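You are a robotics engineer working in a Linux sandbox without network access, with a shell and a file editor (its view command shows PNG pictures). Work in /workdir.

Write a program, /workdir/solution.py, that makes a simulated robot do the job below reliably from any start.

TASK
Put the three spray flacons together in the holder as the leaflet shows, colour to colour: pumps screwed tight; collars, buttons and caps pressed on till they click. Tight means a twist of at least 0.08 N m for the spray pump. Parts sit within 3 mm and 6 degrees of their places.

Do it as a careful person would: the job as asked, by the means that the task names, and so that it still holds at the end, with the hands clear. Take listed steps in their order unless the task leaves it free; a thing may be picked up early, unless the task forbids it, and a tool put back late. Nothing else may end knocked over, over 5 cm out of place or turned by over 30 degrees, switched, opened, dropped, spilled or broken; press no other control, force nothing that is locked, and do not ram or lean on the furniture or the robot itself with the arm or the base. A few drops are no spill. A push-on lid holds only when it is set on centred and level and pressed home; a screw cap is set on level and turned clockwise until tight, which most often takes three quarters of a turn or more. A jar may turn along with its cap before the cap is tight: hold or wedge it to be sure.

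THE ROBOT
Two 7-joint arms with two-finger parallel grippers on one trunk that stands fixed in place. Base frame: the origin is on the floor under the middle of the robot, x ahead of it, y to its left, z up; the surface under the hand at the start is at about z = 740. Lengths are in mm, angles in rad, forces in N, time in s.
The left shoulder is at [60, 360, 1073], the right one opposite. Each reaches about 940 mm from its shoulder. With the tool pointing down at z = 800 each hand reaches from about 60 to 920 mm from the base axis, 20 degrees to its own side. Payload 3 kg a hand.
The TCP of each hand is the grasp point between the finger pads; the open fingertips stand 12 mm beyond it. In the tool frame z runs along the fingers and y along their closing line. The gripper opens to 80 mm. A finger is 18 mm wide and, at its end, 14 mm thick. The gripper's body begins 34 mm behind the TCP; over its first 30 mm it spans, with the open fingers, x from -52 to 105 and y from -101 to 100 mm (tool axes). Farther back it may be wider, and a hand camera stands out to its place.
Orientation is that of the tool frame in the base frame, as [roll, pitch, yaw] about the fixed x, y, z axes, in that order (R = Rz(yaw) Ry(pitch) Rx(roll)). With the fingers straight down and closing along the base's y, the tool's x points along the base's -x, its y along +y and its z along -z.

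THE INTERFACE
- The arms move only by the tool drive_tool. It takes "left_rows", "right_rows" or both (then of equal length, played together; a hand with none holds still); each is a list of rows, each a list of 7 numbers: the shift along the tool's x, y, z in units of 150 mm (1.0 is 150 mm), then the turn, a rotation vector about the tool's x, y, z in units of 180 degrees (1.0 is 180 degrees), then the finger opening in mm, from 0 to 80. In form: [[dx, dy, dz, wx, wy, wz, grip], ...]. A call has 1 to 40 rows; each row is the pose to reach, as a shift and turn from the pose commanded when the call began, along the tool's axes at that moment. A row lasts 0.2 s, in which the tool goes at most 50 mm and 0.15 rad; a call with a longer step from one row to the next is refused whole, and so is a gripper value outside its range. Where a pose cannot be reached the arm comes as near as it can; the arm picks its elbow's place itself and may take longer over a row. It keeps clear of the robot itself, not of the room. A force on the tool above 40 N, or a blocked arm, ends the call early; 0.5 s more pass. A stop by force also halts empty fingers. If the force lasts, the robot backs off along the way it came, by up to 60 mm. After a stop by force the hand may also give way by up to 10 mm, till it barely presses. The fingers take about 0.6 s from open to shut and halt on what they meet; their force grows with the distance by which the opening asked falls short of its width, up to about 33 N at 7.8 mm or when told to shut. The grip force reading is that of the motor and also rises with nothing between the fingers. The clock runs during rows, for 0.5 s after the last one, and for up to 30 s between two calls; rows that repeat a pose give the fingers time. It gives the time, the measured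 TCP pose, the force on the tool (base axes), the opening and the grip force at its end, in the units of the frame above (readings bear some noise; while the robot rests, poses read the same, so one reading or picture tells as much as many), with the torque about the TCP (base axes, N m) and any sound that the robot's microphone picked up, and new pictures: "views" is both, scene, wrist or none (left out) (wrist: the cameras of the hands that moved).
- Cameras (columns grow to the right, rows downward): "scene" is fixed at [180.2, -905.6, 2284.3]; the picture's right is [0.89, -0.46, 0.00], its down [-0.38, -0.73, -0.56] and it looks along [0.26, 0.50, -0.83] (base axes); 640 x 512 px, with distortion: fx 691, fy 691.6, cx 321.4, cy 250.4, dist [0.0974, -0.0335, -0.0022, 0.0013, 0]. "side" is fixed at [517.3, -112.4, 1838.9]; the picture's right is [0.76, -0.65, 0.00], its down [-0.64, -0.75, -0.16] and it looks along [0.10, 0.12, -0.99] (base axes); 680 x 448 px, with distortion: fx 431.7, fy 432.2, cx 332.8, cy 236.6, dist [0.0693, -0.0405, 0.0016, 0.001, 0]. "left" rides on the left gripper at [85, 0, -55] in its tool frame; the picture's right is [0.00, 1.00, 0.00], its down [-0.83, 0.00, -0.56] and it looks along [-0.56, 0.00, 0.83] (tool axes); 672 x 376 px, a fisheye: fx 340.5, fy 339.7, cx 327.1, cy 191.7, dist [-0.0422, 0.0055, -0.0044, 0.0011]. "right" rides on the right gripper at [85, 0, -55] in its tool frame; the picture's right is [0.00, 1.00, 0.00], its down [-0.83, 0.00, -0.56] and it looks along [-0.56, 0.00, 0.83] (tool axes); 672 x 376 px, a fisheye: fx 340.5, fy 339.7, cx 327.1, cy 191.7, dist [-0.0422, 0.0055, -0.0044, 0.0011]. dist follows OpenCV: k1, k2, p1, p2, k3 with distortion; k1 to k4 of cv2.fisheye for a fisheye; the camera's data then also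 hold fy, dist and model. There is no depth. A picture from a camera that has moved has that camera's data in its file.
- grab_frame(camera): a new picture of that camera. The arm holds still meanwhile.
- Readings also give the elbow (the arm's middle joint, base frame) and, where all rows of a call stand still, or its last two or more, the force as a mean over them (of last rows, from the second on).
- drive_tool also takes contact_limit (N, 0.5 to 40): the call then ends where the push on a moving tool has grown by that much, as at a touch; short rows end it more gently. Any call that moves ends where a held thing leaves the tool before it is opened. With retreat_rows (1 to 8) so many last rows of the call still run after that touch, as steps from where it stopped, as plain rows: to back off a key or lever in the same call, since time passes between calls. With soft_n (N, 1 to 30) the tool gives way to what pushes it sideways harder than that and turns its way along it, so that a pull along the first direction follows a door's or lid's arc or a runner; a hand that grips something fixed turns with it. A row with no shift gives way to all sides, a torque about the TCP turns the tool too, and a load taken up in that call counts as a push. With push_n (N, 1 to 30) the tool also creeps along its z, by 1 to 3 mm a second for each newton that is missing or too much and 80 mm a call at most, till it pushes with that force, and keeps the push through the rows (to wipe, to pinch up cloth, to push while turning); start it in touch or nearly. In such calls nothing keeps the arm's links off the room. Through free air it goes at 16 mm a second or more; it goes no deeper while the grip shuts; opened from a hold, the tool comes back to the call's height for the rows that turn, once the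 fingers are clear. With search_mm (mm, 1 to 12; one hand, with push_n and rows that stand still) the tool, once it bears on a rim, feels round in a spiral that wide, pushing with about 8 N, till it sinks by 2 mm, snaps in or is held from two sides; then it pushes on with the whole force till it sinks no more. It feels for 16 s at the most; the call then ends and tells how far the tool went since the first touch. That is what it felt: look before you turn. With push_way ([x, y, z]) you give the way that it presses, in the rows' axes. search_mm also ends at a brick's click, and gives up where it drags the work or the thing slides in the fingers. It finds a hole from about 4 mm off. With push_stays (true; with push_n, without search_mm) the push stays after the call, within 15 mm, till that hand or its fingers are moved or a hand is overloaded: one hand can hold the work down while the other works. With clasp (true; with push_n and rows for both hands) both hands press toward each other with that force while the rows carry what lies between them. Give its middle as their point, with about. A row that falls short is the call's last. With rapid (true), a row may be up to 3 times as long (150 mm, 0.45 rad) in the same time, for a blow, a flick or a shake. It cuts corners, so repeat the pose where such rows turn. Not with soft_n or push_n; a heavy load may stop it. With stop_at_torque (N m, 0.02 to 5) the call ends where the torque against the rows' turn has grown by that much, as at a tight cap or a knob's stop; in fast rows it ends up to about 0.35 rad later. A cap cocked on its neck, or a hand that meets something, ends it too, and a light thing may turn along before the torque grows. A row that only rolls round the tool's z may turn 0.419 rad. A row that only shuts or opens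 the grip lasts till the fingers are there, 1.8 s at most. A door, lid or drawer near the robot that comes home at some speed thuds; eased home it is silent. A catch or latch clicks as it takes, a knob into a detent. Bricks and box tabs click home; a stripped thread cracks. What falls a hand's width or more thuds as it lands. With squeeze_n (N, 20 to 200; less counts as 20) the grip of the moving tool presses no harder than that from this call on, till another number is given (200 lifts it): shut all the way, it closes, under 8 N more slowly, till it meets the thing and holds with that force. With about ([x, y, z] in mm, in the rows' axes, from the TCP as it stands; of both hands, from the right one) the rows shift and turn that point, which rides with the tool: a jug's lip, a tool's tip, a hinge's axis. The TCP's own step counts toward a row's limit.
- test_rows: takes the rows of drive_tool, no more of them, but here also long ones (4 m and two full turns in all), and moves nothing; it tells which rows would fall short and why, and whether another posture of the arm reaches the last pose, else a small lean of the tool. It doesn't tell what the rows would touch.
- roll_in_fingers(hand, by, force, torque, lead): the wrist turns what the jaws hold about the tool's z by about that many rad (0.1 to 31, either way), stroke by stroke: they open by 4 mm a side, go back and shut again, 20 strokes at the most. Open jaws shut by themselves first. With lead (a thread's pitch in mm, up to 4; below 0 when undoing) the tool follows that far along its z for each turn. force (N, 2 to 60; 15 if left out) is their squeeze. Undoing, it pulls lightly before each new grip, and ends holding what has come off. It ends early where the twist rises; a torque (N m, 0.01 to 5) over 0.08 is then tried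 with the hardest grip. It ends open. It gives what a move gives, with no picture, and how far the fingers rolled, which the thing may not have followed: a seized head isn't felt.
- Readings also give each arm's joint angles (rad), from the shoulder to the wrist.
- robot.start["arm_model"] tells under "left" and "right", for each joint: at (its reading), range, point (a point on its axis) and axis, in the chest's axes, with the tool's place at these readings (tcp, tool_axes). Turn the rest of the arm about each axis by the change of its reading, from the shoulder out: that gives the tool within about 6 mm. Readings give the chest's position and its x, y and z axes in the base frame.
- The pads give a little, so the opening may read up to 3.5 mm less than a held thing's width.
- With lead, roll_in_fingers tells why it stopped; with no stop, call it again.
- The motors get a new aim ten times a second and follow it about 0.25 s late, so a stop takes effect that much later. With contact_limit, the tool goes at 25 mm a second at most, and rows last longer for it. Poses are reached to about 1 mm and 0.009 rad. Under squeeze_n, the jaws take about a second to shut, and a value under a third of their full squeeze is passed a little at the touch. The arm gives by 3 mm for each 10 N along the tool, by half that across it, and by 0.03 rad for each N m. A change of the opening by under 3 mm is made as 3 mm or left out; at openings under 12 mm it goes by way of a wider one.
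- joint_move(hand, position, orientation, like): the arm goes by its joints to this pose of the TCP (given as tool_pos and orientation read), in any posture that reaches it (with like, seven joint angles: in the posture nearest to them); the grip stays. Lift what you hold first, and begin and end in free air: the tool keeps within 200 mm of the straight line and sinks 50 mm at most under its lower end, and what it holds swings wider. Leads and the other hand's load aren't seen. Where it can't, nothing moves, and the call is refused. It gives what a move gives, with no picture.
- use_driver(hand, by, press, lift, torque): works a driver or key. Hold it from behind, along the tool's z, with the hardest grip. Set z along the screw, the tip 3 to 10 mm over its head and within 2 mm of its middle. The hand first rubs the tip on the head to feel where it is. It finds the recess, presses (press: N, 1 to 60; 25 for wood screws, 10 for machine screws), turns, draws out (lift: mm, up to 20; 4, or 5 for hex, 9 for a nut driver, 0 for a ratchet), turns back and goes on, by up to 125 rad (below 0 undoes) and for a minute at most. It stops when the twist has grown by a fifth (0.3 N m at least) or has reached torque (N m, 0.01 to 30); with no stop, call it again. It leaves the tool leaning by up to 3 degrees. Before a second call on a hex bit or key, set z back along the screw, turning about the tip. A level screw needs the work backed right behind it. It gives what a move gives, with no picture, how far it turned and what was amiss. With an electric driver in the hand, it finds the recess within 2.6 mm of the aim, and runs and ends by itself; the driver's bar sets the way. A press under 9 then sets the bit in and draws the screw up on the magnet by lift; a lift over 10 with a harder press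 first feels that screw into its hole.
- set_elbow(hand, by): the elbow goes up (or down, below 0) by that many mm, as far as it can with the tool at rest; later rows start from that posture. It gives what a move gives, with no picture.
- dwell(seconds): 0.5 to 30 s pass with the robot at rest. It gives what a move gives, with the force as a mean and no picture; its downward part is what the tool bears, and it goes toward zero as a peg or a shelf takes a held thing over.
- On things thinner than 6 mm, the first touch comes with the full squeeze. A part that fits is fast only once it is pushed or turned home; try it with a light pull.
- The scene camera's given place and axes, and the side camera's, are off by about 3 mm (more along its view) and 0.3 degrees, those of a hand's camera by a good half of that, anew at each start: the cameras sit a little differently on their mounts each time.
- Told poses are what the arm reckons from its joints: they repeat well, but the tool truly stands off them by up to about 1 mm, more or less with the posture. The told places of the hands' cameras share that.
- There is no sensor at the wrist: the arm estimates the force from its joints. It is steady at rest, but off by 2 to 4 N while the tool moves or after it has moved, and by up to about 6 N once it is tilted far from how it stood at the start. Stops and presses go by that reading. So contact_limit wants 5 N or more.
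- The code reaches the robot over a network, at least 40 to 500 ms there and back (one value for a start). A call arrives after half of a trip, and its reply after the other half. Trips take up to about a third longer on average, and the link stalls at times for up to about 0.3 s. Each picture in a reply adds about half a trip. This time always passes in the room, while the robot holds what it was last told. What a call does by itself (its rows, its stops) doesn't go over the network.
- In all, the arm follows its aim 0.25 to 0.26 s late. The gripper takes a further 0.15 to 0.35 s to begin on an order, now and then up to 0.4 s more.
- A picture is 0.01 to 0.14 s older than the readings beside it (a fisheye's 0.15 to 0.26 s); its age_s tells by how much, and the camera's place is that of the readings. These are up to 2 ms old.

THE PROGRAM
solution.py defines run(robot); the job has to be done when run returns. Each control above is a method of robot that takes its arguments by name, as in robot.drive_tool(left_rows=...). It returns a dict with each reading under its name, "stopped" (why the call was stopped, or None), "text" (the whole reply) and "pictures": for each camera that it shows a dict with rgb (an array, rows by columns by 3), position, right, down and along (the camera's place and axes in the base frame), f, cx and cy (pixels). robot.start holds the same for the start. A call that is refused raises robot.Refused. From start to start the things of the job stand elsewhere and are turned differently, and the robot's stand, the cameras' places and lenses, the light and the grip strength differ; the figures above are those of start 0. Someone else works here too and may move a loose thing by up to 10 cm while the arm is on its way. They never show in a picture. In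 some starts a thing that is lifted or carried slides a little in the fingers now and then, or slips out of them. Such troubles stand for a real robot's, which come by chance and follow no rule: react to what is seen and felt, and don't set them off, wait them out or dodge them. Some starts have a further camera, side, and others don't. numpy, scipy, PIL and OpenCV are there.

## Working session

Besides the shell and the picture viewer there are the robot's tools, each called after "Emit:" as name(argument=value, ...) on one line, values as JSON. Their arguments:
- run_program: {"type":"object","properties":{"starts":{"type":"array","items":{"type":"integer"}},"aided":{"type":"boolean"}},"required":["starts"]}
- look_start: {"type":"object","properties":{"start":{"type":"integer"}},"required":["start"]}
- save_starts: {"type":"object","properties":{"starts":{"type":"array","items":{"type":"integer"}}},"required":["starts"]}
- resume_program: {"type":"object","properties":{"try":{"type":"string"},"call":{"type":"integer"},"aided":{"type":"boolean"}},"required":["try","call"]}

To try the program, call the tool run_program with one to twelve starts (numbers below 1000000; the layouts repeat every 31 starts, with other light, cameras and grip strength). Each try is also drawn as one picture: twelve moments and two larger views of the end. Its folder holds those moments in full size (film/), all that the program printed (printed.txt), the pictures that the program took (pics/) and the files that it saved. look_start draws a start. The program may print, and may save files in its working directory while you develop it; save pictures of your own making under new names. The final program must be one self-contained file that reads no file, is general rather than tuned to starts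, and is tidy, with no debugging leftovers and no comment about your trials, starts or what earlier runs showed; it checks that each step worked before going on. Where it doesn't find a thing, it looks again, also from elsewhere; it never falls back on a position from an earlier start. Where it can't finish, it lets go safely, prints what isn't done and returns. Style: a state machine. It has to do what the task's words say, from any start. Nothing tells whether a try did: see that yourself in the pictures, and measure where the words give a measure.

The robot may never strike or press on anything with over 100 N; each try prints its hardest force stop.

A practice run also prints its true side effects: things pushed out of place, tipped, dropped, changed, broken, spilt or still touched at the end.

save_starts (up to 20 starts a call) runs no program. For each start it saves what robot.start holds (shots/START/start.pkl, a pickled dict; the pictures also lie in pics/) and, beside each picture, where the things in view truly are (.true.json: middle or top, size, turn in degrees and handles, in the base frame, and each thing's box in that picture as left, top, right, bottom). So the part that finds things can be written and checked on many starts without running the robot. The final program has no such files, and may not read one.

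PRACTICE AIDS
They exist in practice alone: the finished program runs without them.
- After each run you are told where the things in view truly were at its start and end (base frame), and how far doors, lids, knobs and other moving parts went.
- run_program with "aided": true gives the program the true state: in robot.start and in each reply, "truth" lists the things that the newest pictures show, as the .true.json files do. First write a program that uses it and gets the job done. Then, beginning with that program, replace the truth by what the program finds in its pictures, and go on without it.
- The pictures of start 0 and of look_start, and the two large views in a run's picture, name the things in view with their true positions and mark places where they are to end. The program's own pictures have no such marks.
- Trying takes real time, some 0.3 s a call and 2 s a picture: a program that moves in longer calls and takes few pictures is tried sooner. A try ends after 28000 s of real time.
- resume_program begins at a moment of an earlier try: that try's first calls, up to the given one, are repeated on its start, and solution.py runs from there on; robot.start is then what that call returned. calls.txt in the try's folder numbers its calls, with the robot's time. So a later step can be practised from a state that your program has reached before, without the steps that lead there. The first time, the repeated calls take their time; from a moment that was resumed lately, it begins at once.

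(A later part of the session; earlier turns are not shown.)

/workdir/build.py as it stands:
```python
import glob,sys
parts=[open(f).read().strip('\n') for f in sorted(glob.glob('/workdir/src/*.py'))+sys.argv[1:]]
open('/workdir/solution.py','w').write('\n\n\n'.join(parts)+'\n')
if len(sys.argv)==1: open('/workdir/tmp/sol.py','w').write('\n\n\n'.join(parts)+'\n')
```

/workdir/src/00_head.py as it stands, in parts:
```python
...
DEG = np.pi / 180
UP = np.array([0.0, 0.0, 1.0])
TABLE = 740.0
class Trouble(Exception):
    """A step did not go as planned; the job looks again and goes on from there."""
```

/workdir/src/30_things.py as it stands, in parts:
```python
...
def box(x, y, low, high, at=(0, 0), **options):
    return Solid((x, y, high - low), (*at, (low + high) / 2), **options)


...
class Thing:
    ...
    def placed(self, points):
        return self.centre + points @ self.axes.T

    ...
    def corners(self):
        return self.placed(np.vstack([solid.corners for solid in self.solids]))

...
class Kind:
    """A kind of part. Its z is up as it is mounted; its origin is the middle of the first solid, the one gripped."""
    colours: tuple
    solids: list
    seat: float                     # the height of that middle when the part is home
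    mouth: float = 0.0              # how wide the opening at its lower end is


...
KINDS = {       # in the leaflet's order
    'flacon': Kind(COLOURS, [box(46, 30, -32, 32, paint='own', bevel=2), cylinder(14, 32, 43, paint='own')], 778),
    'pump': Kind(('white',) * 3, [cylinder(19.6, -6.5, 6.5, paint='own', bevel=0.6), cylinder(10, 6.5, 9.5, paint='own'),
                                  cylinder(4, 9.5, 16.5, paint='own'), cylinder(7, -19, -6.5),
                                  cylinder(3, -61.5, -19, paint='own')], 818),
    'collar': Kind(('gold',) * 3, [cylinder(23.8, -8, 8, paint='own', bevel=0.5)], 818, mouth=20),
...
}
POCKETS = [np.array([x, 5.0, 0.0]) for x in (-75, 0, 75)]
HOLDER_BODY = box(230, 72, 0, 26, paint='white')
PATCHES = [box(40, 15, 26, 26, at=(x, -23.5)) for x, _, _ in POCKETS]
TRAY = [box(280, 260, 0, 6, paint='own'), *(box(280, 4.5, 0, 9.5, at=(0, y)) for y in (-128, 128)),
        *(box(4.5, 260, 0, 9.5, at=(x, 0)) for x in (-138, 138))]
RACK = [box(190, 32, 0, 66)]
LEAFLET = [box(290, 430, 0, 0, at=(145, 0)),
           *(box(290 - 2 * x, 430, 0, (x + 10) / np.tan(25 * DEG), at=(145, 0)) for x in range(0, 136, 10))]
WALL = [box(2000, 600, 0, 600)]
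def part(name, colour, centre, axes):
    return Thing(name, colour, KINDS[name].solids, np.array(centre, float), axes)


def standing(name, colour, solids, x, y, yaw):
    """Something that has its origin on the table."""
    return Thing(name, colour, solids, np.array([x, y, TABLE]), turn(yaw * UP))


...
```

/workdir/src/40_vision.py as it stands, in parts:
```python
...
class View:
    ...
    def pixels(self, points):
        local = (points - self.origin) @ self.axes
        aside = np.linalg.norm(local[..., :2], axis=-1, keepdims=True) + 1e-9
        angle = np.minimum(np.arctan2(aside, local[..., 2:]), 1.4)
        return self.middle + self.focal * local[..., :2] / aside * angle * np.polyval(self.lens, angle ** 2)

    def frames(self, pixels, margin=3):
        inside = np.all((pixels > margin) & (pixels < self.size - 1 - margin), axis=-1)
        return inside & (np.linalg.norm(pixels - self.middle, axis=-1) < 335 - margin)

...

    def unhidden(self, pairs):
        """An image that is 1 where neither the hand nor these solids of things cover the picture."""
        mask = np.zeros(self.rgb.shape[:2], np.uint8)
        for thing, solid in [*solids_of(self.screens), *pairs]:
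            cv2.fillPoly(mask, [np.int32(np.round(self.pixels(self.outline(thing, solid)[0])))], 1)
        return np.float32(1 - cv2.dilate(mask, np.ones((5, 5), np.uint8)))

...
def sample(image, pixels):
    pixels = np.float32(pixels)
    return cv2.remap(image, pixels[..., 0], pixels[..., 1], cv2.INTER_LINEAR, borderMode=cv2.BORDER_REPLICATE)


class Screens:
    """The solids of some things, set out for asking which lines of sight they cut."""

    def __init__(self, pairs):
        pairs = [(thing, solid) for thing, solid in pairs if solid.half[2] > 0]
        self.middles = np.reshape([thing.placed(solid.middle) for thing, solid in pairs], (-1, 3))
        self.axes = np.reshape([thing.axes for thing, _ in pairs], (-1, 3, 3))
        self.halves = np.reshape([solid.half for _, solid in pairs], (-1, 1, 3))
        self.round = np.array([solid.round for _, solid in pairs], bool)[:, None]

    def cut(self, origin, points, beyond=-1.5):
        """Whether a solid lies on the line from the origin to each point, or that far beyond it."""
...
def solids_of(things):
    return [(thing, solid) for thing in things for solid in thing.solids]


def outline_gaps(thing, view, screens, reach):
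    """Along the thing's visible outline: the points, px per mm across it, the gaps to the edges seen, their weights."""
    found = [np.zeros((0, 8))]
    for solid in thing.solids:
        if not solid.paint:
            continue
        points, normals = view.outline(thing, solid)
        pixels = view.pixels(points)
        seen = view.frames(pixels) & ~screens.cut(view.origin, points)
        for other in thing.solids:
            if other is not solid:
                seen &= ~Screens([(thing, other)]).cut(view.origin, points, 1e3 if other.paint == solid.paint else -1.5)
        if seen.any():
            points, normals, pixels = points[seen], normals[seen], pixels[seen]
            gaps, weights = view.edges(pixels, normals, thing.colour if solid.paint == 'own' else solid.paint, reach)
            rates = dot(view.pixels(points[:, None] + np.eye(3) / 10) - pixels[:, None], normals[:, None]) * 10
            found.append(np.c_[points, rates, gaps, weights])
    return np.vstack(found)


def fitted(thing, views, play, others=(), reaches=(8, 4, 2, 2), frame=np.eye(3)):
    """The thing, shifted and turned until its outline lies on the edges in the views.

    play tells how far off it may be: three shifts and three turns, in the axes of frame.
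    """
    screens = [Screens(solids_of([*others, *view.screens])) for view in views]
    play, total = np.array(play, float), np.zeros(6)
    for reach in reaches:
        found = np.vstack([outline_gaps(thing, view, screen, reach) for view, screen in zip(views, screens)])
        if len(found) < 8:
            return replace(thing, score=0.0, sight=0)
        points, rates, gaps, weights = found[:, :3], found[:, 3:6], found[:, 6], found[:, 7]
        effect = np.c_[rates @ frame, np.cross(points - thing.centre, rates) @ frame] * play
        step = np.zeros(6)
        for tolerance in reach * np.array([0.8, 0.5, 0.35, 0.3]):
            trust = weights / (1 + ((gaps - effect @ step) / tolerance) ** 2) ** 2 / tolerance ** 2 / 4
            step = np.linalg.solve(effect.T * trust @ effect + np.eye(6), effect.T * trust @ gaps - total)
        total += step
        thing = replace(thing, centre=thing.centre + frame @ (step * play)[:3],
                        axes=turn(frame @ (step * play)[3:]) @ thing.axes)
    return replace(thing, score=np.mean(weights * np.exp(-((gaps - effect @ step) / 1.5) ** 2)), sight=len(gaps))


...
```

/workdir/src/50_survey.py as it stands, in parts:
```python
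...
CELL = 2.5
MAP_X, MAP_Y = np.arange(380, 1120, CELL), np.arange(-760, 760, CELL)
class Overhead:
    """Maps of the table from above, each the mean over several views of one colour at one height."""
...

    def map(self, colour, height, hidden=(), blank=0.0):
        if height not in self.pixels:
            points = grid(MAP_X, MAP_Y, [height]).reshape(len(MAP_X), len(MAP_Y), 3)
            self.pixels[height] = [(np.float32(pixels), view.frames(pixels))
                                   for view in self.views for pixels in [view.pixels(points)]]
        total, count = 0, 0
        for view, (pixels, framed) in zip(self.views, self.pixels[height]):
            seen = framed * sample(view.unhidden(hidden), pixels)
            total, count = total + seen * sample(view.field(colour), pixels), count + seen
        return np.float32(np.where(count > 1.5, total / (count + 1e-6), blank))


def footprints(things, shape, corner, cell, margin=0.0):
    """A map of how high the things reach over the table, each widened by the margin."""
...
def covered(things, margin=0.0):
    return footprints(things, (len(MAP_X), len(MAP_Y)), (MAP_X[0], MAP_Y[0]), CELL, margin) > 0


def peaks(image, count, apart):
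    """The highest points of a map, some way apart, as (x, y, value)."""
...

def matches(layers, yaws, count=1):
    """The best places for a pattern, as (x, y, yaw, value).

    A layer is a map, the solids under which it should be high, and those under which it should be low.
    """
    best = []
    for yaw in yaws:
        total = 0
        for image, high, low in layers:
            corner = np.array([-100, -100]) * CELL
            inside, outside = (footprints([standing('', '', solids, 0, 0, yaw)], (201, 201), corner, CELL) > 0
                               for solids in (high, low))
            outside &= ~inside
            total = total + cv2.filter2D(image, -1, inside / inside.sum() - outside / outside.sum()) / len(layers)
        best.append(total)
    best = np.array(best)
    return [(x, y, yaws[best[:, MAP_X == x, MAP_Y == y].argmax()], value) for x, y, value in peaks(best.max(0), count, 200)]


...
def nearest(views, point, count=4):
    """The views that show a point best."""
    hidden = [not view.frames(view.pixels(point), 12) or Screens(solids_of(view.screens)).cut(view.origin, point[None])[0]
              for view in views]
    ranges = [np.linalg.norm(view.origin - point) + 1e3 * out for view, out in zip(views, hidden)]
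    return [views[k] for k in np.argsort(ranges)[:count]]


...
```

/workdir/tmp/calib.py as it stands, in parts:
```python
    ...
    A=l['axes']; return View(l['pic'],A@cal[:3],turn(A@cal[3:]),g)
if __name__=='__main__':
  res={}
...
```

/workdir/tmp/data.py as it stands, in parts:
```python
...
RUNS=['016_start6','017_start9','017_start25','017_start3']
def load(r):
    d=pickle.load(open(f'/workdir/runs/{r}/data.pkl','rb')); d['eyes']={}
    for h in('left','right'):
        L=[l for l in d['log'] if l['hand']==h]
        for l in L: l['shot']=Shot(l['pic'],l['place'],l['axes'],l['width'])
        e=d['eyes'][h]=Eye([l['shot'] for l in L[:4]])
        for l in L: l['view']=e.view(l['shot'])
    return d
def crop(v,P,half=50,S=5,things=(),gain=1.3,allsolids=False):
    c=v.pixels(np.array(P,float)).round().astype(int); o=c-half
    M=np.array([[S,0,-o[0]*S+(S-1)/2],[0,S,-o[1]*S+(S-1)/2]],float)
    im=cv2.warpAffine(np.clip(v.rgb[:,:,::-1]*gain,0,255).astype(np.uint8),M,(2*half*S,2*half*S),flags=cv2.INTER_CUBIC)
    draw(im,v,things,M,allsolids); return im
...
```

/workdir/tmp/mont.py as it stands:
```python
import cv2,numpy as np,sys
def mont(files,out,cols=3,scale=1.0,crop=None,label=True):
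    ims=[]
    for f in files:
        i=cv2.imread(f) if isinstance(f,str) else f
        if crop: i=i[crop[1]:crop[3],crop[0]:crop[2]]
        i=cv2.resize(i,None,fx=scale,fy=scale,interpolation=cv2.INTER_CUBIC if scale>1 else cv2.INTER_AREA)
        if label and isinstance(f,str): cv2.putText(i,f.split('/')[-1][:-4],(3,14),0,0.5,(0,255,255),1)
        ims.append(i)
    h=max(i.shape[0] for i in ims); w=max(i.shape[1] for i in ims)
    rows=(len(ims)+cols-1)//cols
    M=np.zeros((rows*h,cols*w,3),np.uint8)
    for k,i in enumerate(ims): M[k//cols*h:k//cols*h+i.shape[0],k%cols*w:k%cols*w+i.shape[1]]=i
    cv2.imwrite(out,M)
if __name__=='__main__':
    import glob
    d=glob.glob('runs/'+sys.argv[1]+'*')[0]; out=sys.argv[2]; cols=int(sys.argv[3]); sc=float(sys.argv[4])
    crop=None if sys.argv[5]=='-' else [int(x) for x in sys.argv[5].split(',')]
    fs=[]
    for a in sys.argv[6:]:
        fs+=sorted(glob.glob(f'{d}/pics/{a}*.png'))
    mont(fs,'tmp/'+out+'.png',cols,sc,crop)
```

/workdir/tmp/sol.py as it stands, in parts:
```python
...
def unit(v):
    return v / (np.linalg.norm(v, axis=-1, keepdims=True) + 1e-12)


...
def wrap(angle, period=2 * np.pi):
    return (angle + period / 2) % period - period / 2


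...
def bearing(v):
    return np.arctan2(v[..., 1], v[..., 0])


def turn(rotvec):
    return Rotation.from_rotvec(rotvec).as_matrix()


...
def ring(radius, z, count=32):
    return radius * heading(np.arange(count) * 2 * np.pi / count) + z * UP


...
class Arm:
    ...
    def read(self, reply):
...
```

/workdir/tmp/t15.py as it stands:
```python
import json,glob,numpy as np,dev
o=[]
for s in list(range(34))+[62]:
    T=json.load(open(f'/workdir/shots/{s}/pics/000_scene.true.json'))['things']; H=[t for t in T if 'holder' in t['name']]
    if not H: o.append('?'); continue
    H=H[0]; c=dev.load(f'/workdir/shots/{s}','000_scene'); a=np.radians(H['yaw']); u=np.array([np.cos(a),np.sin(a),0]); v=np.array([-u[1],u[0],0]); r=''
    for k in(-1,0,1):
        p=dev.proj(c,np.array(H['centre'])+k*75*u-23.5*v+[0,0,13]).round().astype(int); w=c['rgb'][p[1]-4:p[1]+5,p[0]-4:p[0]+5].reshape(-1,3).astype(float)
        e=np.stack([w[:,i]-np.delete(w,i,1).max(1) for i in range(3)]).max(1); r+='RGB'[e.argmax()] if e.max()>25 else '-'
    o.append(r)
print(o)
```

```bash
cd /workdir && sed -i "s#dev.load(f'/workdir/shots#dev.load(f'shots#" tmp/t15.py && (cd tmp && python t15.py); python - <<'E'
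p='src/40_vision.py'; s=open(p).read()
a=s.index("        seen = view.frames(pixels) & ~screens"); b=s.index("        if seen.any():")
s=s[:a]+'''        beyond = [[-np.inf if other is solid else np.inf if other.paint == solid.paint else -1.5] for other in thing.solids]
        seen = view.frames(pixels) & ~screens.cut(view.origin, points) & ~itself.cut(view.origin, points, beyond)
'''+s[b:]
s=s.replace("    found = [np.zeros((0, 8))]\n","    found, itself = [np.zeros((0, 8))], Screens([thing])\n")
s=s.replace('''    def __init__(self, pairs):
        pairs = [(thing, solid) for thing, solid in pairs if solid.half[2] > 0]
''','''    def __init__(self, things):
        pairs = solids_of(things)
''')
s=s.replace("Screens(solids_of([*others, *view.screens]))","Screens([*others, *view.screens])")
s=s.replace('''    def unhidden(self, pairs):
        """An image that is 1 where neither the hand nor these solids of things cover the picture."""''','''    def unhidden(self, things):
        """An image that is 1 where neither the hand nor these things cover the picture."""''')
s=s.replace("[*solids_of(self.screens), *pairs]","solids_of([*self.screens, *things])")
open(p,'w').write(s)

p='src/30_things.py'; s=open(p).read()
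a=s.index("POCKETS = "); b=s.index("TRAY = ")
s=s[:a]+'''POCKETS = {colour: (x, 5.0) for colour, x in zip(COLOURS, (-75.0, 0.0, 75.0))}
PATCHES = {colour: box(40, 15, 26, 26, at=(x, -23.5), paint=colour) for colour, (x, _) in POCKETS.items()}
HOLDER = [box(230, 72, 0, 26, paint='white'), *PATCHES.values()]
'''+s[b:]
open(p,'w').write(s)

p='src/50_survey.py'; s=open(p).read()
s=s[:s.index("def matches(")]+'''def best_matches(layers, yaws, count=1):
    """The best places for a pattern, as (x, y, yaw, value).

    A layer is a map and some solids: the map should be high under them and low round them.
    """
    totals = np.zeros((len(yaws), len(MAP_X), len(MAP_Y)), np.float32)
    for total, yaw in zip(totals, yaws):
        for image, solids in layers:
            pattern = standing('', '', solids, 0, 0, yaw)
            half = int(np.abs(pattern.corners()[:, :2]).max() / CELL) + 8
            inside, near = (footprints([pattern], (2 * half + 1,) * 2, -half * CELL, CELL, margin) > 0 for margin in (0, 15))
            near &= ~inside
            total += cv2.filter2D(image, -1, inside / inside.sum() - near / near.sum()) / len(layers)
    return [(x, y, yaws[totals[:, MAP_X == x, MAP_Y == y].argmax()], value) for x, y, value in peaks(totals.max(0), count, 200)]


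def nearest(views, point, count=4):
    """The views that show a point best."""
    hidden = [not view.frames(view.pixels(point), 12) or Screens(view.screens).cut(view.origin, point[None])[0]
              for view in views]
    ranges = [np.linalg.norm(view.origin - point) + 1e3 * out for view, out in zip(views, hidden)]
    return [views[k] for k in np.argsort(ranges)[:count]]


def find_furniture(overhead):
    """What stays put: the leaflet, the trays, the rack, and for safety a wall at each end of the table.

    Also the map of where parts may lie.
    """
    grey = overhead.map('grey', TABLE + 6, blank=0.5)
    green = cv2.morphologyEx(np.uint8(grey < 0.3), cv2.MORPH_OPEN, np.ones((5, 5), np.uint8))
    rim = cv2.convexHull(max(cv2.findContours(green, cv2.RETR_EXTERNAL, cv2.CHAIN_APPROX_SIMPLE)[0], key=cv2.contourArea))
    table = cv2.fillConvexPoly(np.zeros_like(green), rim, 1) > 0
    things = [standing('wall', '', WALL, 700, y + np.sign(y) * 320, 0.0) for y in MAP_Y[table.any(0)][[0, -1]]]

    front = cv2.filter2D(grey * table, -1, np.r_[-np.ones(8), 0, np.ones(8)][:, None] / 8)
    (x, y, yaw, value), = best_matches([(np.maximum(front, 0), [box(10, 424, 0, 1)])], np.arange(-40, 41, 2) * DEG)
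    if value > 0.2:
        things.append(standing('leaflet', '', LEAFLET, x, y, yaw))
    print(value)
    table = (cv2.erode(np.uint8(table), np.ones((3, 3), np.uint8)) > 0) & ~covered(things)

    trays = []
    for x, y, yaw, value in best_matches([(grey * table, TRAY)], np.arange(-90, 90, 5) * DEG, 2):
        if value > 0.4:
            tray = standing('tray', 'grey', [box(280, 260, 0, 9, paint='own')], x, y, yaw)
            trays.append(replace(fitted(tray, overhead.views, [5, 5, 0, 0, 0, 0.05]), solids=TRAY))
    heads = blobs(overhead.map('white', TABLE + 75), 20) * covered(trays)
    (x, y, yaw, value), = best_matches([(heads, [box(10, 10, 0, 1, at=(x, 0)) for x in (-70, 0, 70)])], np.arange(0, 180, 2) * DEG)
    print(value)
    return [*things, *trays, standing('rack', '', RACK, x, y, yaw)], table


def blobs(image, size):
    return cv2.GaussianBlur(image, (0, 0), size / 4 / CELL) - cv2.GaussianBlur(image, (0, 0), size / CELL)


def attitudes(name):
    """The ways in which a part may stand and lie, each as a list of its axes at several yaws."""
    side = turn([0, 99 * DEG if name == 'pump' else 90 * DEG, 0])
    if name == 'flacon':
        ways = [(np.eye(3), 180), (side, 360), (side @ turn(90 * DEG * UP), 360)]
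    else:
        ways = [(np.eye(3), 1), (side, 360 if name == 'pump' else 180)]
    return [[turn(yaw * DEG * UP) @ axes for yaw in range(0, span, 30)] for axes, span in ways]


def resting(name, colour, x, y, axes, support):
    """A part that rests with its gripped solid on something of that height."""
    return part(name, colour, [x, y, support - (KINDS[name].solids[0].corners @ axes[2]).min()], axes)
'''
s=s.replace("Screens(solids_of(view.screens))","Screens(view.screens)")
s=s.replace("def map(self, colour, height, hidden=(), blank=0.0):","def map(self, colour, height, hidden=(), blank=None):")
s=s.replace("        return np.float32(np.where(count > 1.5, total / (count + 1e-6), blank))","        mean = total / (count + 1e-6)\n        return np.float32(np.where(count > 1.5, mean, np.median(mean[count > 1.5]) if blank is None else blank))")
open(p,'w').write(s)
E
cat > src/55_world.py <<'E'
# ---------------------------------------------------------------- what is known of the table

MAP_HEIGHTS = {'flacon': (66, 30), 'pump': (75, 14), 'collar': (13,), 'button': (10,), 'cap': (20,)}
PLAINLY, BARELY = 0.5, 0.28         # scores from which a thing counts as seen


class World:
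    """The furniture, the holder with what is mounted in it, and the loose parts."""

    def __init__(self):
        self.furniture, self.table, self.holder = [], None, None
        self.mounted = {colour: [] for colour in COLOURS}
        self.loose = []

    def stack(self, colour):
        """What is mounted in one pocket, as one thing with its origin on the table."""
        solids = [replace(solid, middle=solid.middle + (KINDS[name].seat - TABLE) * UP,
                          paint=solid.paint and colour_of(name, colour))
                  for name in self.mounted[colour] for solid in KINDS[name].solids if solid.middle[2] >= 0]
        return Thing('stack', colour, solids, self.holder.placed(np.r_[POCKETS[colour], 0]), self.holder.axes)

    def fixed(self):
        return [*self.furniture, self.holder, *map(self.stack, COLOURS)] if self.holder else self.furniture

    def things(self, without=None):
        return [*self.fixed(), *(thing for thing in self.loose if thing is not without)]

    def support(self, x, y):
        """The height of whatever a loose part would rest on there."""
        return TABLE + float(footprints(self.fixed(), (1, 1), (x, y), 1.0)[0, 0])

    def missing(self):
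        """The parts, as (name, colour), that are neither mounted nor known to lie anywhere."""
        due = [(name, colour_of(name, colour)) for name in KINDS for colour in COLOURS if name not in self.mounted[colour]]
        for thing in self.loose:
            due.remove((thing.name, thing.colour))
        return due

    def fit_holder(self, holder, views, play=5.0):
        """The holder, placed by its own outline and by the flacons in it."""
        flacons = [replace(solid, middle=solid.middle + np.r_[POCKETS[colour], 0])
                   for colour in COLOURS for solid in self.stack(colour).solids[:1]] if self.holder else []
        whole = fitted(replace(holder, solids=HOLDER + flacons), views, [play, play, 0.5, 0, 0, play / 100], self.loose)
        return replace(whole, solids=HOLDER)

    def find_holder(self, overhead):
        guesses = [self.fit_holder(self.holder, nearest(overhead.views, self.holder.centre))] if self.holder else []
        if not guesses or guesses[0].score < PLAINLY:
            layers = [(overhead.map(colour, TABLE + 68), [box(46, 30, 0, 1, at=POCKETS[colour])]) if self.mounted[colour]
                      else (overhead.map(colour, TABLE + 26), [PATCHES[colour]]) for colour in COLOURS]
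            layers = [(image * self.table, solids) for image, solids in layers]
            for x, y, yaw, _ in best_matches(layers, np.arange(0, 360, 5) * DEG, 2):
                guess = standing('holder', '', HOLDER, x, y, yaw)
                guesses.append(self.fit_holder(guess, nearest(overhead.views, guess.centre)))
        best = max(guesses, key=lambda guess: guess.score)
        if best.score < BARELY:
            raise Trouble('the holder is not to be seen')
        self.holder = best

    def fit_part(self, guess, views, play=4.0, reaches=(6, 3, 2), without=None):
        lean = 0.06
        return fitted(guess, views, [play, play, play, lean, lean, 0.25], self.things(without), reaches)

    def find_part(self, name, colour, x, y, views):
        """The part as it best explains what the views show near a place."""
        support = self.support(x, y)
        views = nearest(views, np.array([x, y, support + 10]))
        found = []
        for turns in attitudes(name):
            guesses = [resting(name, colour, x, y, axes, support) for axes in turns]
            rough = max((self.fit_part(guess, views[:3], reaches=(6, 3)) for guess in guesses), key=lambda guess: guess.score)
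            found.append(self.fit_part(rough, views, 2.0, (4, 2, 2)))
        print('   ', name, colour, x, y, [(round(float(f.score), 2), f.sight) for f in found])
        return max(found, key=lambda guess: guess.score)

    def find_parts(self, overhead):
        for name, colour in dict.fromkeys(self.missing()):
            count, found = self.missing().count((name, colour)), []
            alike = [thing for thing in self.things() if thing.colour == colour or thing.name == 'holder']
            size = min(KINDS[name].solids[0].size[:2])
            for height in MAP_HEIGHTS[name]:
                image = blobs(overhead.map(colour, TABLE + height, alike), size) * self.table
                for x, y, _ in peaks(image, count + 2, max(size, 15)):
                    if sum(thing.score > PLAINLY for thing in found) < count:
                        found.append(self.find_part(name, colour, x, y, overhead.views))
            for thing in sorted(found, key=lambda thing: -thing.score):
                apart = all(np.linalg.norm(thing.centre - other.centre) > size * 0.8 for other in self.loose)
                if thing.score > BARELY and apart and (name, colour) in self.missing():
                    self.loose.append(thing)

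    def update(self, views):
        """Bring everything up to date from views of the whole table."""
        overhead = Overhead(views)
        if not self.furniture:
            self.furniture, self.table = find_furniture(overhead)
        self.find_holder(overhead)
        again = [self.fit_part(thing, nearest(views, thing.centre), 2.0, (4, 2, 2), thing) for thing in self.loose]
        self.loose = [thing for thing in again if thing.score > PLAINLY]
        self.find_parts(overhead)
E
cat >> src/30_things.py <<'E'


def colour_of(name, pocket):
    return KINDS[name].colour or pocket
E
python - <<'E'
p='/workdir/src/30_things.py'; s=open(p).read()
s=s.replace("    colours: tuple\n","    colour: str                     # '' if it has the colour of its pocket\n").replace("Kind(COLOURS,","Kind('',")
for c in('white','gold','black'): s=s.replace(f"Kind(('{c}',) * 3,",f"Kind('{c}',")
s=s.replace("box(40, 15, 26, 26,","box(40, 15, 26, 26,")
open(p,'w').write(s)
E
cat > tmp/s1.py <<'E'
from data import *
import time
def report(w,truth):
    for x in w.loose+[w.holder]:
        c=[t for t in truth if t['name'].split()[-1]==x.name]; t=min(c,key=lambda t:np.linalg.norm(x.centre-t['centre']))
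        m=x.placed(np.array([0,0,{'flacon':5.5,'pump':-22.5,'holder':13}.get(x.name,0)]))
        lean=np.degrees(np.arccos(x.axes[2,2])); yaw=np.degrees(bearing(x.axes[:,2 if lean>45 else 0]))
        print('  %-13s'%x,m-t['centre'],'lean %.0f/%d yaw %.0f/%d'%(lean,t['tilt'],yaw,t['yaw']),'sc %.2f'%x.score,x.sight)
    print('missing',w.missing())
if __name__=='__main__':
  for r in sys.argv[1:]:
    d=load(RUNS[int(r)]); V=[l['view'] for l in d['log'] if l['tag']=='survey']
    t=time.time(); w=World(); w.update(V); print(r,time.time()-t)
    for x in w.furniture[2:]: print('  ',x.name,x.centre,np.degrees(bearing(x.axes[:,0])).round(1),np.round(x.score,2))
    report(w,d['truth'])
    t=time.time(); w.update(V); print(r,time.time()-t)
E
python build.py && cd tmp && OMP_NUM_THREADS=1 python s1.py 1 3
```

```text
['R-B', 'RGB', 'RGB', 'RGB', 'RGB', 'RGB', 'RGB', 'RGB', 'RGB', 'RGB', 'RGB', 'RGB', 'RGB', '-GB', 'RGB', 'RGB', 'RGB', 'RGB', 'RGB', 'RGB', 'RGB', 'RGB', 'RGB', 'RGB', 'RGB', 'RGB', 'RG-', 'RGB', 'RGB', 'RGB', 'RGB', '--B', 'RGB', 'RGB', 'RGB']
0.4587601
0.663017
    flacon red 707.5 510.0 [(0.78, 157), (0.2, 189), (0.13, 179)]
    flacon green 672.5 425.0 [(0.79, 166), (0.44, 187), (0.25, 204)]
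    flacon blue 647.5 352.5 [(0.64, 174), (0.2, 206), (0.13, 216)]
    pump white 645.0 687.5 [(0.01, 142), (0.04, 145)]
    pump white 912.5 707.5 [(0.03, 138), (0.08, 141)]
    pump white 627.5 685.0 [(0.01, 140), (0.02, 143)]
    pump white 790.0 475.0 [(0.69, 94), (0.32, 154)]
    pump white 772.5 542.5 [(0.65, 99), (0.38, 150)]
    pump white 985.0 730.0 [(0.16, 107), (0.24, 125)]
    pump white 965.0 730.0 [(0.16, 117), (0.27, 154)]
    pump white 1002.5 732.5 [(0.14, 125), (0.27, 107)]
    pump white 947.5 732.5 [(0.13, 141), (0.25, 162)]
    pump white 792.5 -22.5 [(0.14, 155), (0.19, 182)]
    collar gold 740.0 -290.0 [(0.85, 80), (0.62, 73)]
    collar gold 545.0 -215.0 [(0.91, 80), (0.73, 80)]
    collar gold 635.0 -280.0 [(0.84, 80), (0.57, 77)]
    button black 610.0 -137.5 [(0.86, 80), (0.73, 80)]
    button black 545.0 -62.5 [(0.95, 80), (0.78, 80)]
    button black 595.0 -280.0 [(0.84, 80), (0.65, 80)]
    cap red 705.0 -27.5 [(0.4, 102), (0.79, 111)]
    cap green 677.5 -180.0 [(0.3, 103), (0.74, 112)]
    cap blue 832.5 -30.0 [(0.4, 85), (0.7, 93)]
1 19.25040054321289
   leaflet [960.   82.5 740. ] 12.0 0.0
   tray [ 712.67 -180.71  740.  ] 1.4 0.57
   tray [719.66 455.07 740.  ] 15.1 0.59
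   rack [792.5 475.  740. ] 106.0 0.0
  red flacon    [ 0.33 -1.58 -0.76] lean 2/0 yaw 135/135 sc 0.78 157
  green flacon  [ 0.49 -0.51 -0.84] lean 2/0 yaw 4/4 sc 0.79 166
  blue flacon   [ 0.65 -0.74 -0.89] lean 2/0 yaw 148/-32 sc 0.64 174
  white pump    [ 0.22 -1.61 -1.07] lean 1/0 yaw 1/-75 sc 0.69 94
  white pump    [-0.08 -2.   -1.05] lean 1/0 yaw 1/-75 sc 0.65 99
  gold collar   [-0.73 -0.64  0.52] lean 1/0 yaw -0/-103 sc 0.91 80
  gold collar   [-1.07  0.19  0.17] lean 1/0 yaw 1/33 sc 0.85 80
  gold collar   [ 0.02 -0.37 -0.02] lean 0/0 yaw -0/-137 sc 0.84 80
  black button  [-0.06 -0.04 -0.1 ] lean 1/0 yaw 1/170 sc 0.95 80
  black button  [-0.31 -0.37  0.2 ] lean 1/0 yaw -0/-130 sc 0.86 80
  black button  [ 0.01 -0.15 -0.23] lean 1/0 yaw 0/71 sc 0.84 80
  red cap       [-0.64 -1.96  1.33] lean 90/90 yaw 12/13 sc 0.79 111
  green cap     [-0.33 -0.59  0.07] lean 90/90 yaw 64/-115 sc 0.74 112
  blue cap      [-0.85 -2.15  0.21] lean 91/90 yaw 2/0 sc 0.70 93
   holder       [-0.5  -1.31 -0.35] lean 0/0 yaw 123/123 sc 0.72 733
missing [('pump', 'white')]
    pump white 645.0 687.5 [(0.01, 142), (0.04, 145)]
    pump white 912.5 707.5 [(0.02, 131), (0.08, 141)]
    pump white 627.5 685.0 [(0.01, 140), (0.02, 143)]
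    pump white 777.5 545.0 [(0.64, 80), (0.25, 177)]
1 4.215133428573608
0.46644017
0.569462
    flacon red 705.0 337.5 [(0.66, 157), (0.28, 178), (0.19, 209)]
    flacon green 777.5 410.0 [(0.62, 138), (0.42, 149), (0.2, 162)]
    flacon blue 780.0 307.5 [(0.73, 147), (0.34, 162), (0.17, 178)]
    pump white 915.0 600.0 [(0.12, 186), (0.21, 163)]
    pump white 852.5 240.0 [(0.64, 90), (0.34, 161)]
    pump white 857.5 307.5 [(0.53, 97), (0.33, 136)]
    pump white 862.5 377.5 [(0.52, 106), (0.31, 186)]
    collar gold 810.0 -327.5 [(0.8, 80), (0.68, 66)]
    collar gold 772.5 -180.0 [(0.82, 77), (0.68, 79)]
    collar gold 907.5 -177.5 [(0.84, 75), (0.73, 75)]
    button black 742.5 -347.5 [(0.87, 79), (0.7, 80)]
    button black 777.5 -467.5 [(0.9, 73), (0.72, 80)]
    button black 695.0 -470.0 [(0.65, 80), (0.92, 80)]
    cap red 797.5 -407.5 [(0.35, 89), (0.71, 93)]
    cap green 642.5 -397.5 [(0.22, 101), (0.76, 111)]
    cap blue 822.5 -275.0 [(0.25, 91), (0.67, 92)]
3 14.377474784851074
   leaflet [1002.5  -32.5  740. ] 10.0 0.0
   tray [ 752.3  -326.26  740.  ] -0.2 0.61
   tray [783.21 311.8  740.  ] -3.4 0.53
   rack [857.5 307.5 740. ] 86.0 0.0
  red flacon    [ 0.62 -0.08 -0.53] lean 2/0 yaw 5/-176 sc 0.66 157
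  green flacon  [ 1.31 -0.92 -0.34] lean 2/0 yaw 0/3 sc 0.62 138
  blue flacon   [ 1.21 -0.98 -1.13] lean 1/0 yaw 16/16 sc 0.73 147
  white pump    [ 0.94 -1.15 -0.54] lean 1/0 yaw -1/-93 sc 0.64 90
  white pump    [ 0.76 -1.3  -0.19] lean 0/0 yaw 1/-93 sc 0.53 97
  white pump    [ 0.57 -0.45 -0.26] lean 1/0 yaw 1/-93 sc 0.52 106
  gold collar   [ 0.21 -2.04 -1.77] lean 0/0 yaw -1/154 sc 0.84 75
  gold collar   [-0.36 -1.66 -1.02] lean 1/0 yaw -1/17 sc 0.82 77
  gold collar   [-0.37 -1.54 -0.71] lean 1/0 yaw 1/-146 sc 0.80 80
  black button  [-0.79 -0.93 -0.85] lean 90/90 yaw 56/-35 sc 0.92 80
  black button  [-1.39 -1.34 -1.04] lean 1/0 yaw -0/169 sc 0.90 73
  black button  [-0.92 -1.67 -1.31] lean 1/0 yaw -1/165 sc 0.87 79
  red cap       [-1.37 -2.06  0.02] lean 90/90 yaw 93/98 sc 0.71 93
  green cap     [-1.47 -1.12 -0.23] lean 89/90 yaw 128/154 sc 0.76 111
  blue cap      [-0.86 -0.45 -0.14] lean 89/90 yaw 60/-99 sc 0.67 92
   holder       [-0.12 -0.9  -0.51] lean 0/0 yaw 94/94 sc 0.54 618
missing []
3 0.8145976066589355
```

```bash
cd /workdir/tmp && cat > s2.py <<'E'
from data import *
ims=[]
for r in RUNS[1::2]:
    d=load(r); V=[l['view'] for l in d['log'] if l['tag']=='survey']
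    for t in d['truth']:
        if t['tilt']!=90: continue
        name=t['name'].split()[-1]; col=t['name'].split()[0]; c=np.array(t['centre']); vs=nearest(V,c)
        o=[]
        for dy in range(-45,91,15):
            g=part(name,col,c,turn(UP*(t['yaw']+dy)*DEG)@turn([0,np.pi/2,0]))
            a=fitted(g,vs,[3,3,2,0,0,0],reaches=(6,3,2)); b=fitted(g,vs,[4,4,4,.06,.06,.25],reaches=(6,3,2)); b2=fitted(b,vs,[2,2,2,.06,.06,.25],reaches=(4,2,2))
            o.append('%d:%.2f>%d>%d/%.2f'%(dy,a.score,np.degrees(wrap(bearing(b.axes[:,2])-t['yaw']*DEG,np.pi)),np.degrees(wrap(bearing(b2.axes[:,2])-t['yaw']*DEG,np.pi)),b2.score))
            if dy==0: ims+=[crop(v,c,25,4,[a],1.5) for v in vs]
        print(t['name'],*o)
mont(ims,'a.png',8,1)
E
OMP_NUM_THREADS=1 python s2.py
```

```text
red flacon cap -45:0.22>-37>-25/0.35 -30:0.32>-4>-1/0.81 -15:0.48>-2>0/0.80 0:0.80>-1>0/0.80 15:0.50>0>-1/0.79 30:0.32>4>0/0.80 45:0.23>37>24/0.37 60:0.18>55>56/0.22 75:0.16>70>68/0.18 90:0.17>88>89/0.19
green flacon cap -45:0.25>-41>-30/0.33 -30:0.34>-3>-1/0.74 -15:0.50>-2>-2/0.74 0:0.74>0>0/0.74 15:0.49>2>1/0.74 30:0.31>3>1/0.74 45:0.23>40>35/0.30 60:0.15>54>49/0.20 75:0.09>71>69/0.15 90:0.16>-88>89/0.22
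blue flacon cap -45:0.24>-36>-31/0.36 -30:0.35>-9>-1/0.69 -15:0.50>-2>0/0.70 0:0.69>1>0/0.71 15:0.55>2>1/0.70 30:0.36>15>5/0.65 45:0.27>32>16/0.55 60:0.20>61>61/0.19 75:0.12>70>68/0.17 90:0.15>89>87/0.15
red flacon cap -45:0.31>-39>-19/0.54 -30:0.40>-8>-4/0.72 -15:0.58>-5>-4/0.73 0:0.71>-3>-3/0.74 15:0.41>-1>-3/0.73 30:0.30>5>-2/0.75 45:0.23>39>38/0.28 60:0.20>62>63/0.23 75:0.21>72>72/0.21 90:0.23>-88>87/0.24
green flacon cap -45:0.40>-27>-26/0.76 -30:0.71>-26>-26/0.76 -15:0.57>-24>-25/0.76 0:0.33>-23>-25/0.76 15:0.23>4>-20/0.73 30:0.19>28>28/0.20 45:0.15>40>40/0.19 60:0.13>58>59/0.26 75:0.12>80>81/0.12 90:0.17>-89>-87/0.17
black push button -45:0.62>-48>-56/0.70 -30:0.57>-31>-33/0.57 -15:0.58>-10>-5/0.63 0:0.63>0>1/0.64 15:0.61>13>13/0.62 30:0.61>31>31/0.62 45:0.65>57>69/0.77 60:0.70>71>82/0.89 75:0.82>84>88/0.91 90:0.91>-89>-88/0.91
blue flacon cap -45:0.35>-24>-21/0.67 -30:0.56>-21>-20/0.66 -15:0.56>-20>-20/0.67 0:0.37>-18>-20/0.67 15:0.27>-4>-19/0.66 30:0.21>27>22/0.24 45:0.17>46>46/0.23 60:0.18>55>57/0.17 75:0.13>75>71/0.17 90:0.15>-86>-87/0.16
```

View /workdir/tmp/a.png

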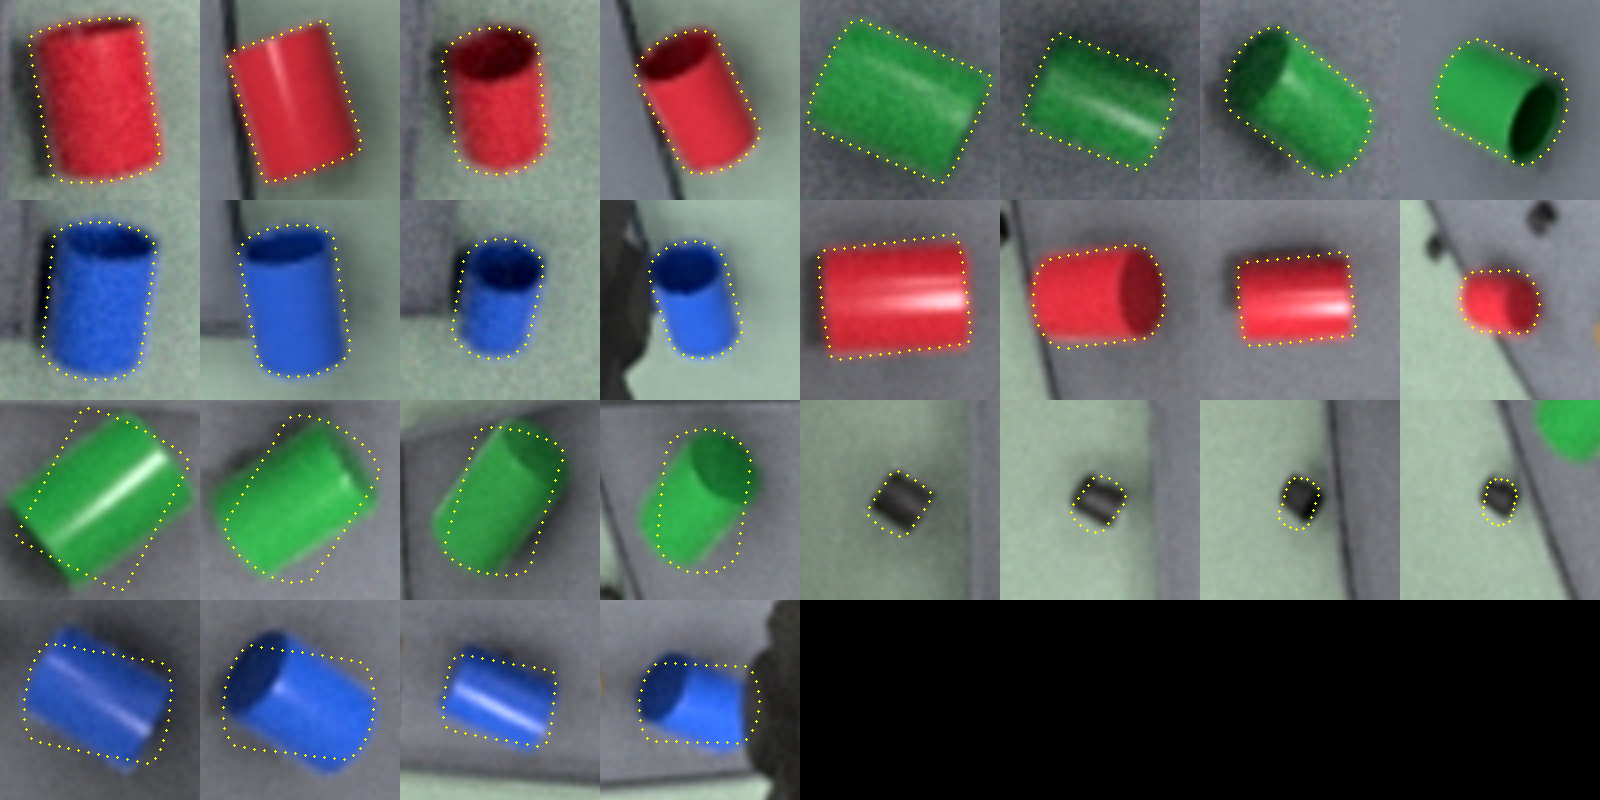

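```bash
cd /workdir/tmp && cat > s3.py <<'E'
from data import *
ims=[]
for r in RUNS:
    d=load(r); V=[l['view'] for l in d['log'] if l['tag']=='survey']; A=[l['view'] for l in d['log']]
    w=World(); w.furniture,w.table=find_furniture(Overhead(V))
    for t in d['truth']:
        name=t['name'].split()[-1]; col=t['name'].split()[0]; c=np.array(t['centre'])
        if t['tilt']!=90 and name!='button': continue
        g=w.find_part(name,col,c[0],c[1],A); K=KINDS[name]; R,h=K.solids[0].half[[0,2]]
        for end in(-1,1):
            o=[]
            for v in A:
                mid=g.placed(end*h*UP); cos=unit(v.origin-mid)@g.axes[:,2]*end; dist=np.linalg.norm(v.origin-mid)
                if cos<.3 or dist>(450 if name=='cap' else 200) or not v.frames(v.pixels(mid),20) or Screens(v.screens).cut(v.origin,g.placed(ring(R,end*h))).any(): continue
                b=lambda P:np.median(sample(v.rgb,v.pixels(g.placed(P))[None]).sum(-1))+10
                inner=b(np.vstack([ring(K.mouth/2*k,end*h) for k in(.55,.75)])); rim=b(ring((R+K.mouth/2)/2,end*h))
                o.append((cos/dist,'%d/%.2f:%.2f'%(dist,cos,np.log(rim/inner)),v))
            o.sort(key=lambda x:-x[0]); print(r,t['name'],t['tilt'],end,*[x[1] for x in o[:6]])
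            if name=='button' and o and (t['tilt'] or len(ims)<2): ims.append(crop(o[0][2],g.centre,30,5,[],3.5))
            if name=='button' and o and t['tilt']: print('  ^img',len(ims)-1)
mont(ims,'a.png',5,1)
E
OMP_NUM_THREADS=1 python s3.py | grep -v '^0\.\|^    [cb]'
```

```text
016_start6 black push button 90 -1 156/0.35:0.94
  ^img 0
016_start6 black push button 90 1
016_start6 red flacon cap 90 -1 197/0.69:0.05 153/0.44:0.06 219/0.62:0.12 155/0.40:0.01 380/0.41:0.21
016_start6 red flacon cap 90 1
016_start6 black push button 0 -1
016_start6 black push button 0 1 157/0.75:-0.05 175/0.67:-0.04
016_start6 green flacon cap 90 -1
016_start6 green flacon cap 90 1 191/0.38:0.67 405/0.47:0.87 394/0.41:0.62
016_start6 black push button 0 -1
016_start6 black push button 0 1 194/0.75:-0.04
016_start6 blue flacon cap 90 -1 161/0.36:0.47
016_start6 blue flacon cap 90 1 323/0.82:-0.03 157/0.32:-0.02 356/0.69:0.10 317/0.54:0.08 447/0.60:0.28 261/0.32:0.22
017_start9 black push button 0 -1
017_start9 black push button 0 1 146/0.95:-0.05 159/0.82:-0.01 161/0.81:-0.03 168/0.83:-0.07 192/0.68:0.02
017_start9 red flacon cap 90 -1 242/0.77:1.02 157/0.44:0.73 226/0.57:0.91 156/0.35:0.66 302/0.63:0.97 260/0.49:0.90
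017_start9 red flacon cap 90 1
017_start9 black push button 0 -1
017_start9 black push button 0 1 145/0.92:-0.02 146/0.91:-0.07 167/0.79:-0.03
017_start9 green flacon cap 90 -1 213/0.75:0.22 190/0.58:0.38 157/0.38:0.18 412/0.53:0.42
017_start9 green flacon cap 90 1 379/0.86:1.18 156/0.30:0.89 372/0.65:1.30
017_start9 black push button 0 -1
017_start9 black push button 0 1 163/0.85:-0.07 193/0.72:0.01
017_start9 blue flacon cap 90 -1 138/0.70:0.56 139/0.51:0.57 228/0.74:0.90 306/0.74:1.10 311/0.74:0.71 352/0.56:0.72
017_start9 blue flacon cap 90 1
017_start25 black push button 90 -1 162/0.51:0.18 163/0.31:-0.00
  ^img 2
017_start25 black push button 90 1
017_start25 red flacon cap 90 -1 214/0.78:0.91 180/0.61:0.86 159/0.33:0.76 432/0.48:0.99 359/0.31:0.82
017_start25 red flacon cap 90 1 411/0.85:0.18 420/0.65:0.20 392/0.30:0.19
017_start25 black push button 0 -1
017_start25 black push button 0 1 188/0.71:0.01
017_start25 green flacon cap 90 -1
017_start25 green flacon cap 90 1 208/0.71:0.77 172/0.52:0.86 160/0.31:0.92
017_start25 black push button 0 -1
017_start25 black push button 0 1 173/0.73:0.01
017_start25 blue flacon cap 90 -1 328/0.50:1.27 445/0.44:0.76
017_start25 blue flacon cap 90 1 119/0.37:-0.05 312/0.65:0.15
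017_start3 black push button 0 -1
017_start3 black push button 0 1 148/0.97:-0.03 162/0.83:-0.03 161/0.83:-0.01 169/0.85:-0.05 183/0.70:0.02 196/0.65:0.03
017_start3 red flacon cap 90 -1
017_start3 red flacon cap 90 1 204/0.69:0.13 228/0.74:0.23 169/0.48:0.15
017_start3 black push button 0 -1
017_start3 black push button 0 1 168/0.89:-0.02 190/0.79:-0.01
017_start3 green flacon cap 90 -1
017_start3 green flacon cap 90 1 158/0.39:0.18 427/0.43:0.13
017_start3 black push button 90 -1
017_start3 black push button 90 1 177/0.33:0.72
  ^img 3
017_start3 blue flacon cap 90 -1 223/0.78:0.26 189/0.64:0.24 269/0.82:0.04 309/0.89:0.09 202/0.53:0.11 158/0.36:0.07
017_start3 blue flacon cap 90 1 378/0.44:1.03
```

View /workdir/tmp/a.png

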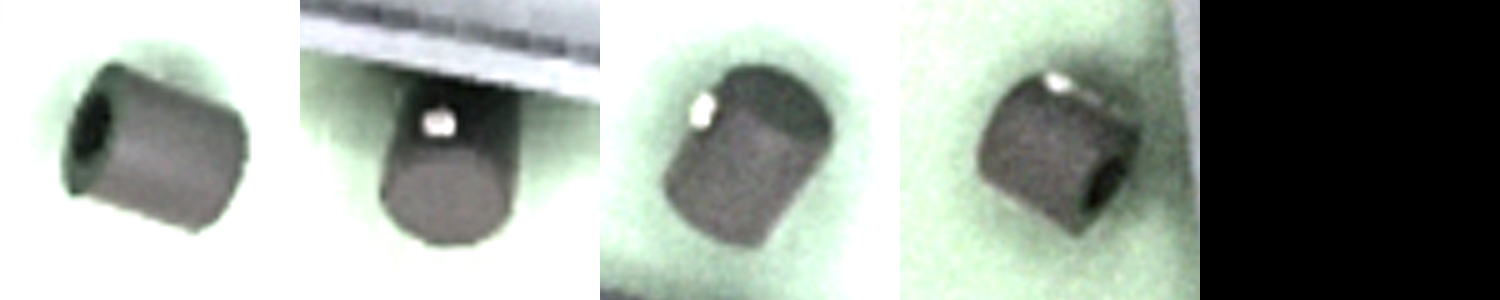

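```bash
cd /workdir/tmp && cat > s3.py <<'E'
from data import *
rows=[]
for r in RUNS:
    d=load(r); V=[l['view'] for l in d['log'] if l['tag']=='survey']; A=[l['view'] for l in d['log']]
    w=World(); w.furniture,w.table=find_furniture(Overhead(V))
    for t in d['truth']:
        name=t['name'].split()[-1]; col=t['name'].split()[0]; c=np.array(t['centre'])
        if t['tilt']!=90: continue
        g0=w.find_part(name,col,c[0],c[1],A); K=KINDS[name]; R,h=K.solids[0].half[[0,2]]
        for end in(-1,1):
            o=[]
            for v in A:
                mid=g0.placed(end*h*UP); cos=unit(v.origin-mid)@g0.axes[:,2]*end; dist=np.linalg.norm(v.origin-mid)
                if cos<.3 or dist>(450 if name=='cap' else 200) or not v.frames(v.pixels(mid),20) or Screens(v.screens).cut(v.origin,g0.placed(ring(R,end*h))).any(): continue
                g=fitted(g0,[v],[1,1,1,0,0,0],reaches=(3,2))
                b=lambda P:np.log(sample(cv2.GaussianBlur(v.rgb,(0,0),.5),v.pixels(g.placed(P))[None]).sum(-1)[0]+10)
                inner=b(ring(K.mouth/2*.75,end*h)); rim=b(ring(K.mouth/2+1.1,end*h)); df=rim-inner
                S=ring(R,0); face=(unit(v.origin-g.centre)@g.axes)@unit(S).T>.2
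                side=np.median(b(S)[face]) if face.any() else np.nan
                o.append((dist,cos,np.median(df),np.percentile(df,25),side-np.median(inner)))
            if o: rows.append((r,t['name'],end,np.array(o)))
for r,n,e,o in rows:
    wt=o[:,1]/o[:,0]; k=wt.argmax()
    print(r[4:],n[:9],e,len(o),'best',o[k],'min',o[:,2:].min(0),'max',o[:,2:].max(0))
E
OMP_NUM_THREADS=1 python s3.py | grep -v '^0\.\|^    [cb]'
```

```text
start6 black pus -1 1 best [156.36   0.35   0.8    0.75   1.07] min [0.8  0.75 1.07] max [0.8  0.75 1.07]
start6 red flaco -1 5 best [197.18   0.69   0.07  -0.01   0.58] min [ 0.03 -0.02  0.25] max [0.19 0.16 0.58]
start6 green fla 1 3 best [191.22   0.38   0.06  -0.1    1.38] min [ 0.06 -0.1   1.06] max [0.32 0.23 1.48]
start6 blue flac -1 1 best [161.12   0.36   0.02  -0.17   1.46] min [ 0.02 -0.17  1.46] max [ 0.02 -0.17  1.46]
start6 blue flac 1 7 best [323.75   0.82   0.02  -0.02   0.49] min [-0.   -0.04  0.26] max [0.17 0.16 0.6 ]
start9 red flaco -1 9 best [242.84   0.77   0.85   0.68   1.59] min [ 0.22 -0.01  0.77] max [0.98 0.69 1.59]
start9 green fla -1 4 best [213.25   0.75   0.22   0.07   0.85] min [0.19 0.06 0.54] max [0.43 0.27 0.85]
start9 green fla 1 3 best [379.67   0.86   0.96   0.85   1.8 ] min [0.69 0.23 1.54] max [0.96 0.85 1.81]
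start9 blue flac -1 8 best [138.57   0.7    0.46   0.25   1.08] min [0.31 0.16 0.75] max [0.92 0.59 1.44]
start25 black pus -1 2 best [162.82   0.51   0.08   0.01   0.38] min [ 0.02 -0.03 -0.08] max [0.08 0.01 0.38]
start25 red flaco -1 5 best [214.66   0.78   0.83   0.69   1.71] min [0.64 0.16 1.17] max [0.83 0.69 1.71]
start25 red flaco 1 3 best [411.43   0.85   0.2    0.06   0.79] min [0.17 0.06 0.55] max [0.26 0.13 0.79]
start25 green fla 1 3 best [208.33   0.71   0.6    0.34   1.58] min [ 0.23 -0.03  1.01] max [0.6  0.34 1.58]
start25 blue flac -1 2 best [328.58   0.5    1.02   0.69   1.63] min [0.64 0.33 1.42] max [1.02 0.69 1.63]
start25 blue flac 1 2 best [119.51   0.37  -0.02  -0.11   0.5 ] min [-0.02 -0.11  0.5 ] max [ 0.08 -0.06  0.6 ]
start3 red flaco 1 3 best [204.62   0.69   0.08  -0.01   0.79] min [ 0.08 -0.03  0.56] max [ 0.14 -0.    0.79]
start3 green fla 1 2 best [158.14   0.39   0.14   0.09   0.3 ] min [0.14 0.09 0.3 ] max [0.17 0.09 0.38]
start3 black pus 1 1 best [177.29   0.33   0.55   0.41   0.94] min [0.55 0.41 0.94] max [0.55 0.41 0.94]
start3 blue flac -1 8 best [223.71   0.78   0.1   -0.01   0.87] min [ 0.1  -0.08  0.32] max [0.37 0.27 0.87]
start3 blue flac 1 1 best [378.99   0.44   0.75   0.53   1.48] min [0.75 0.53 1.48] max [0.75 0.53 1.48]
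```

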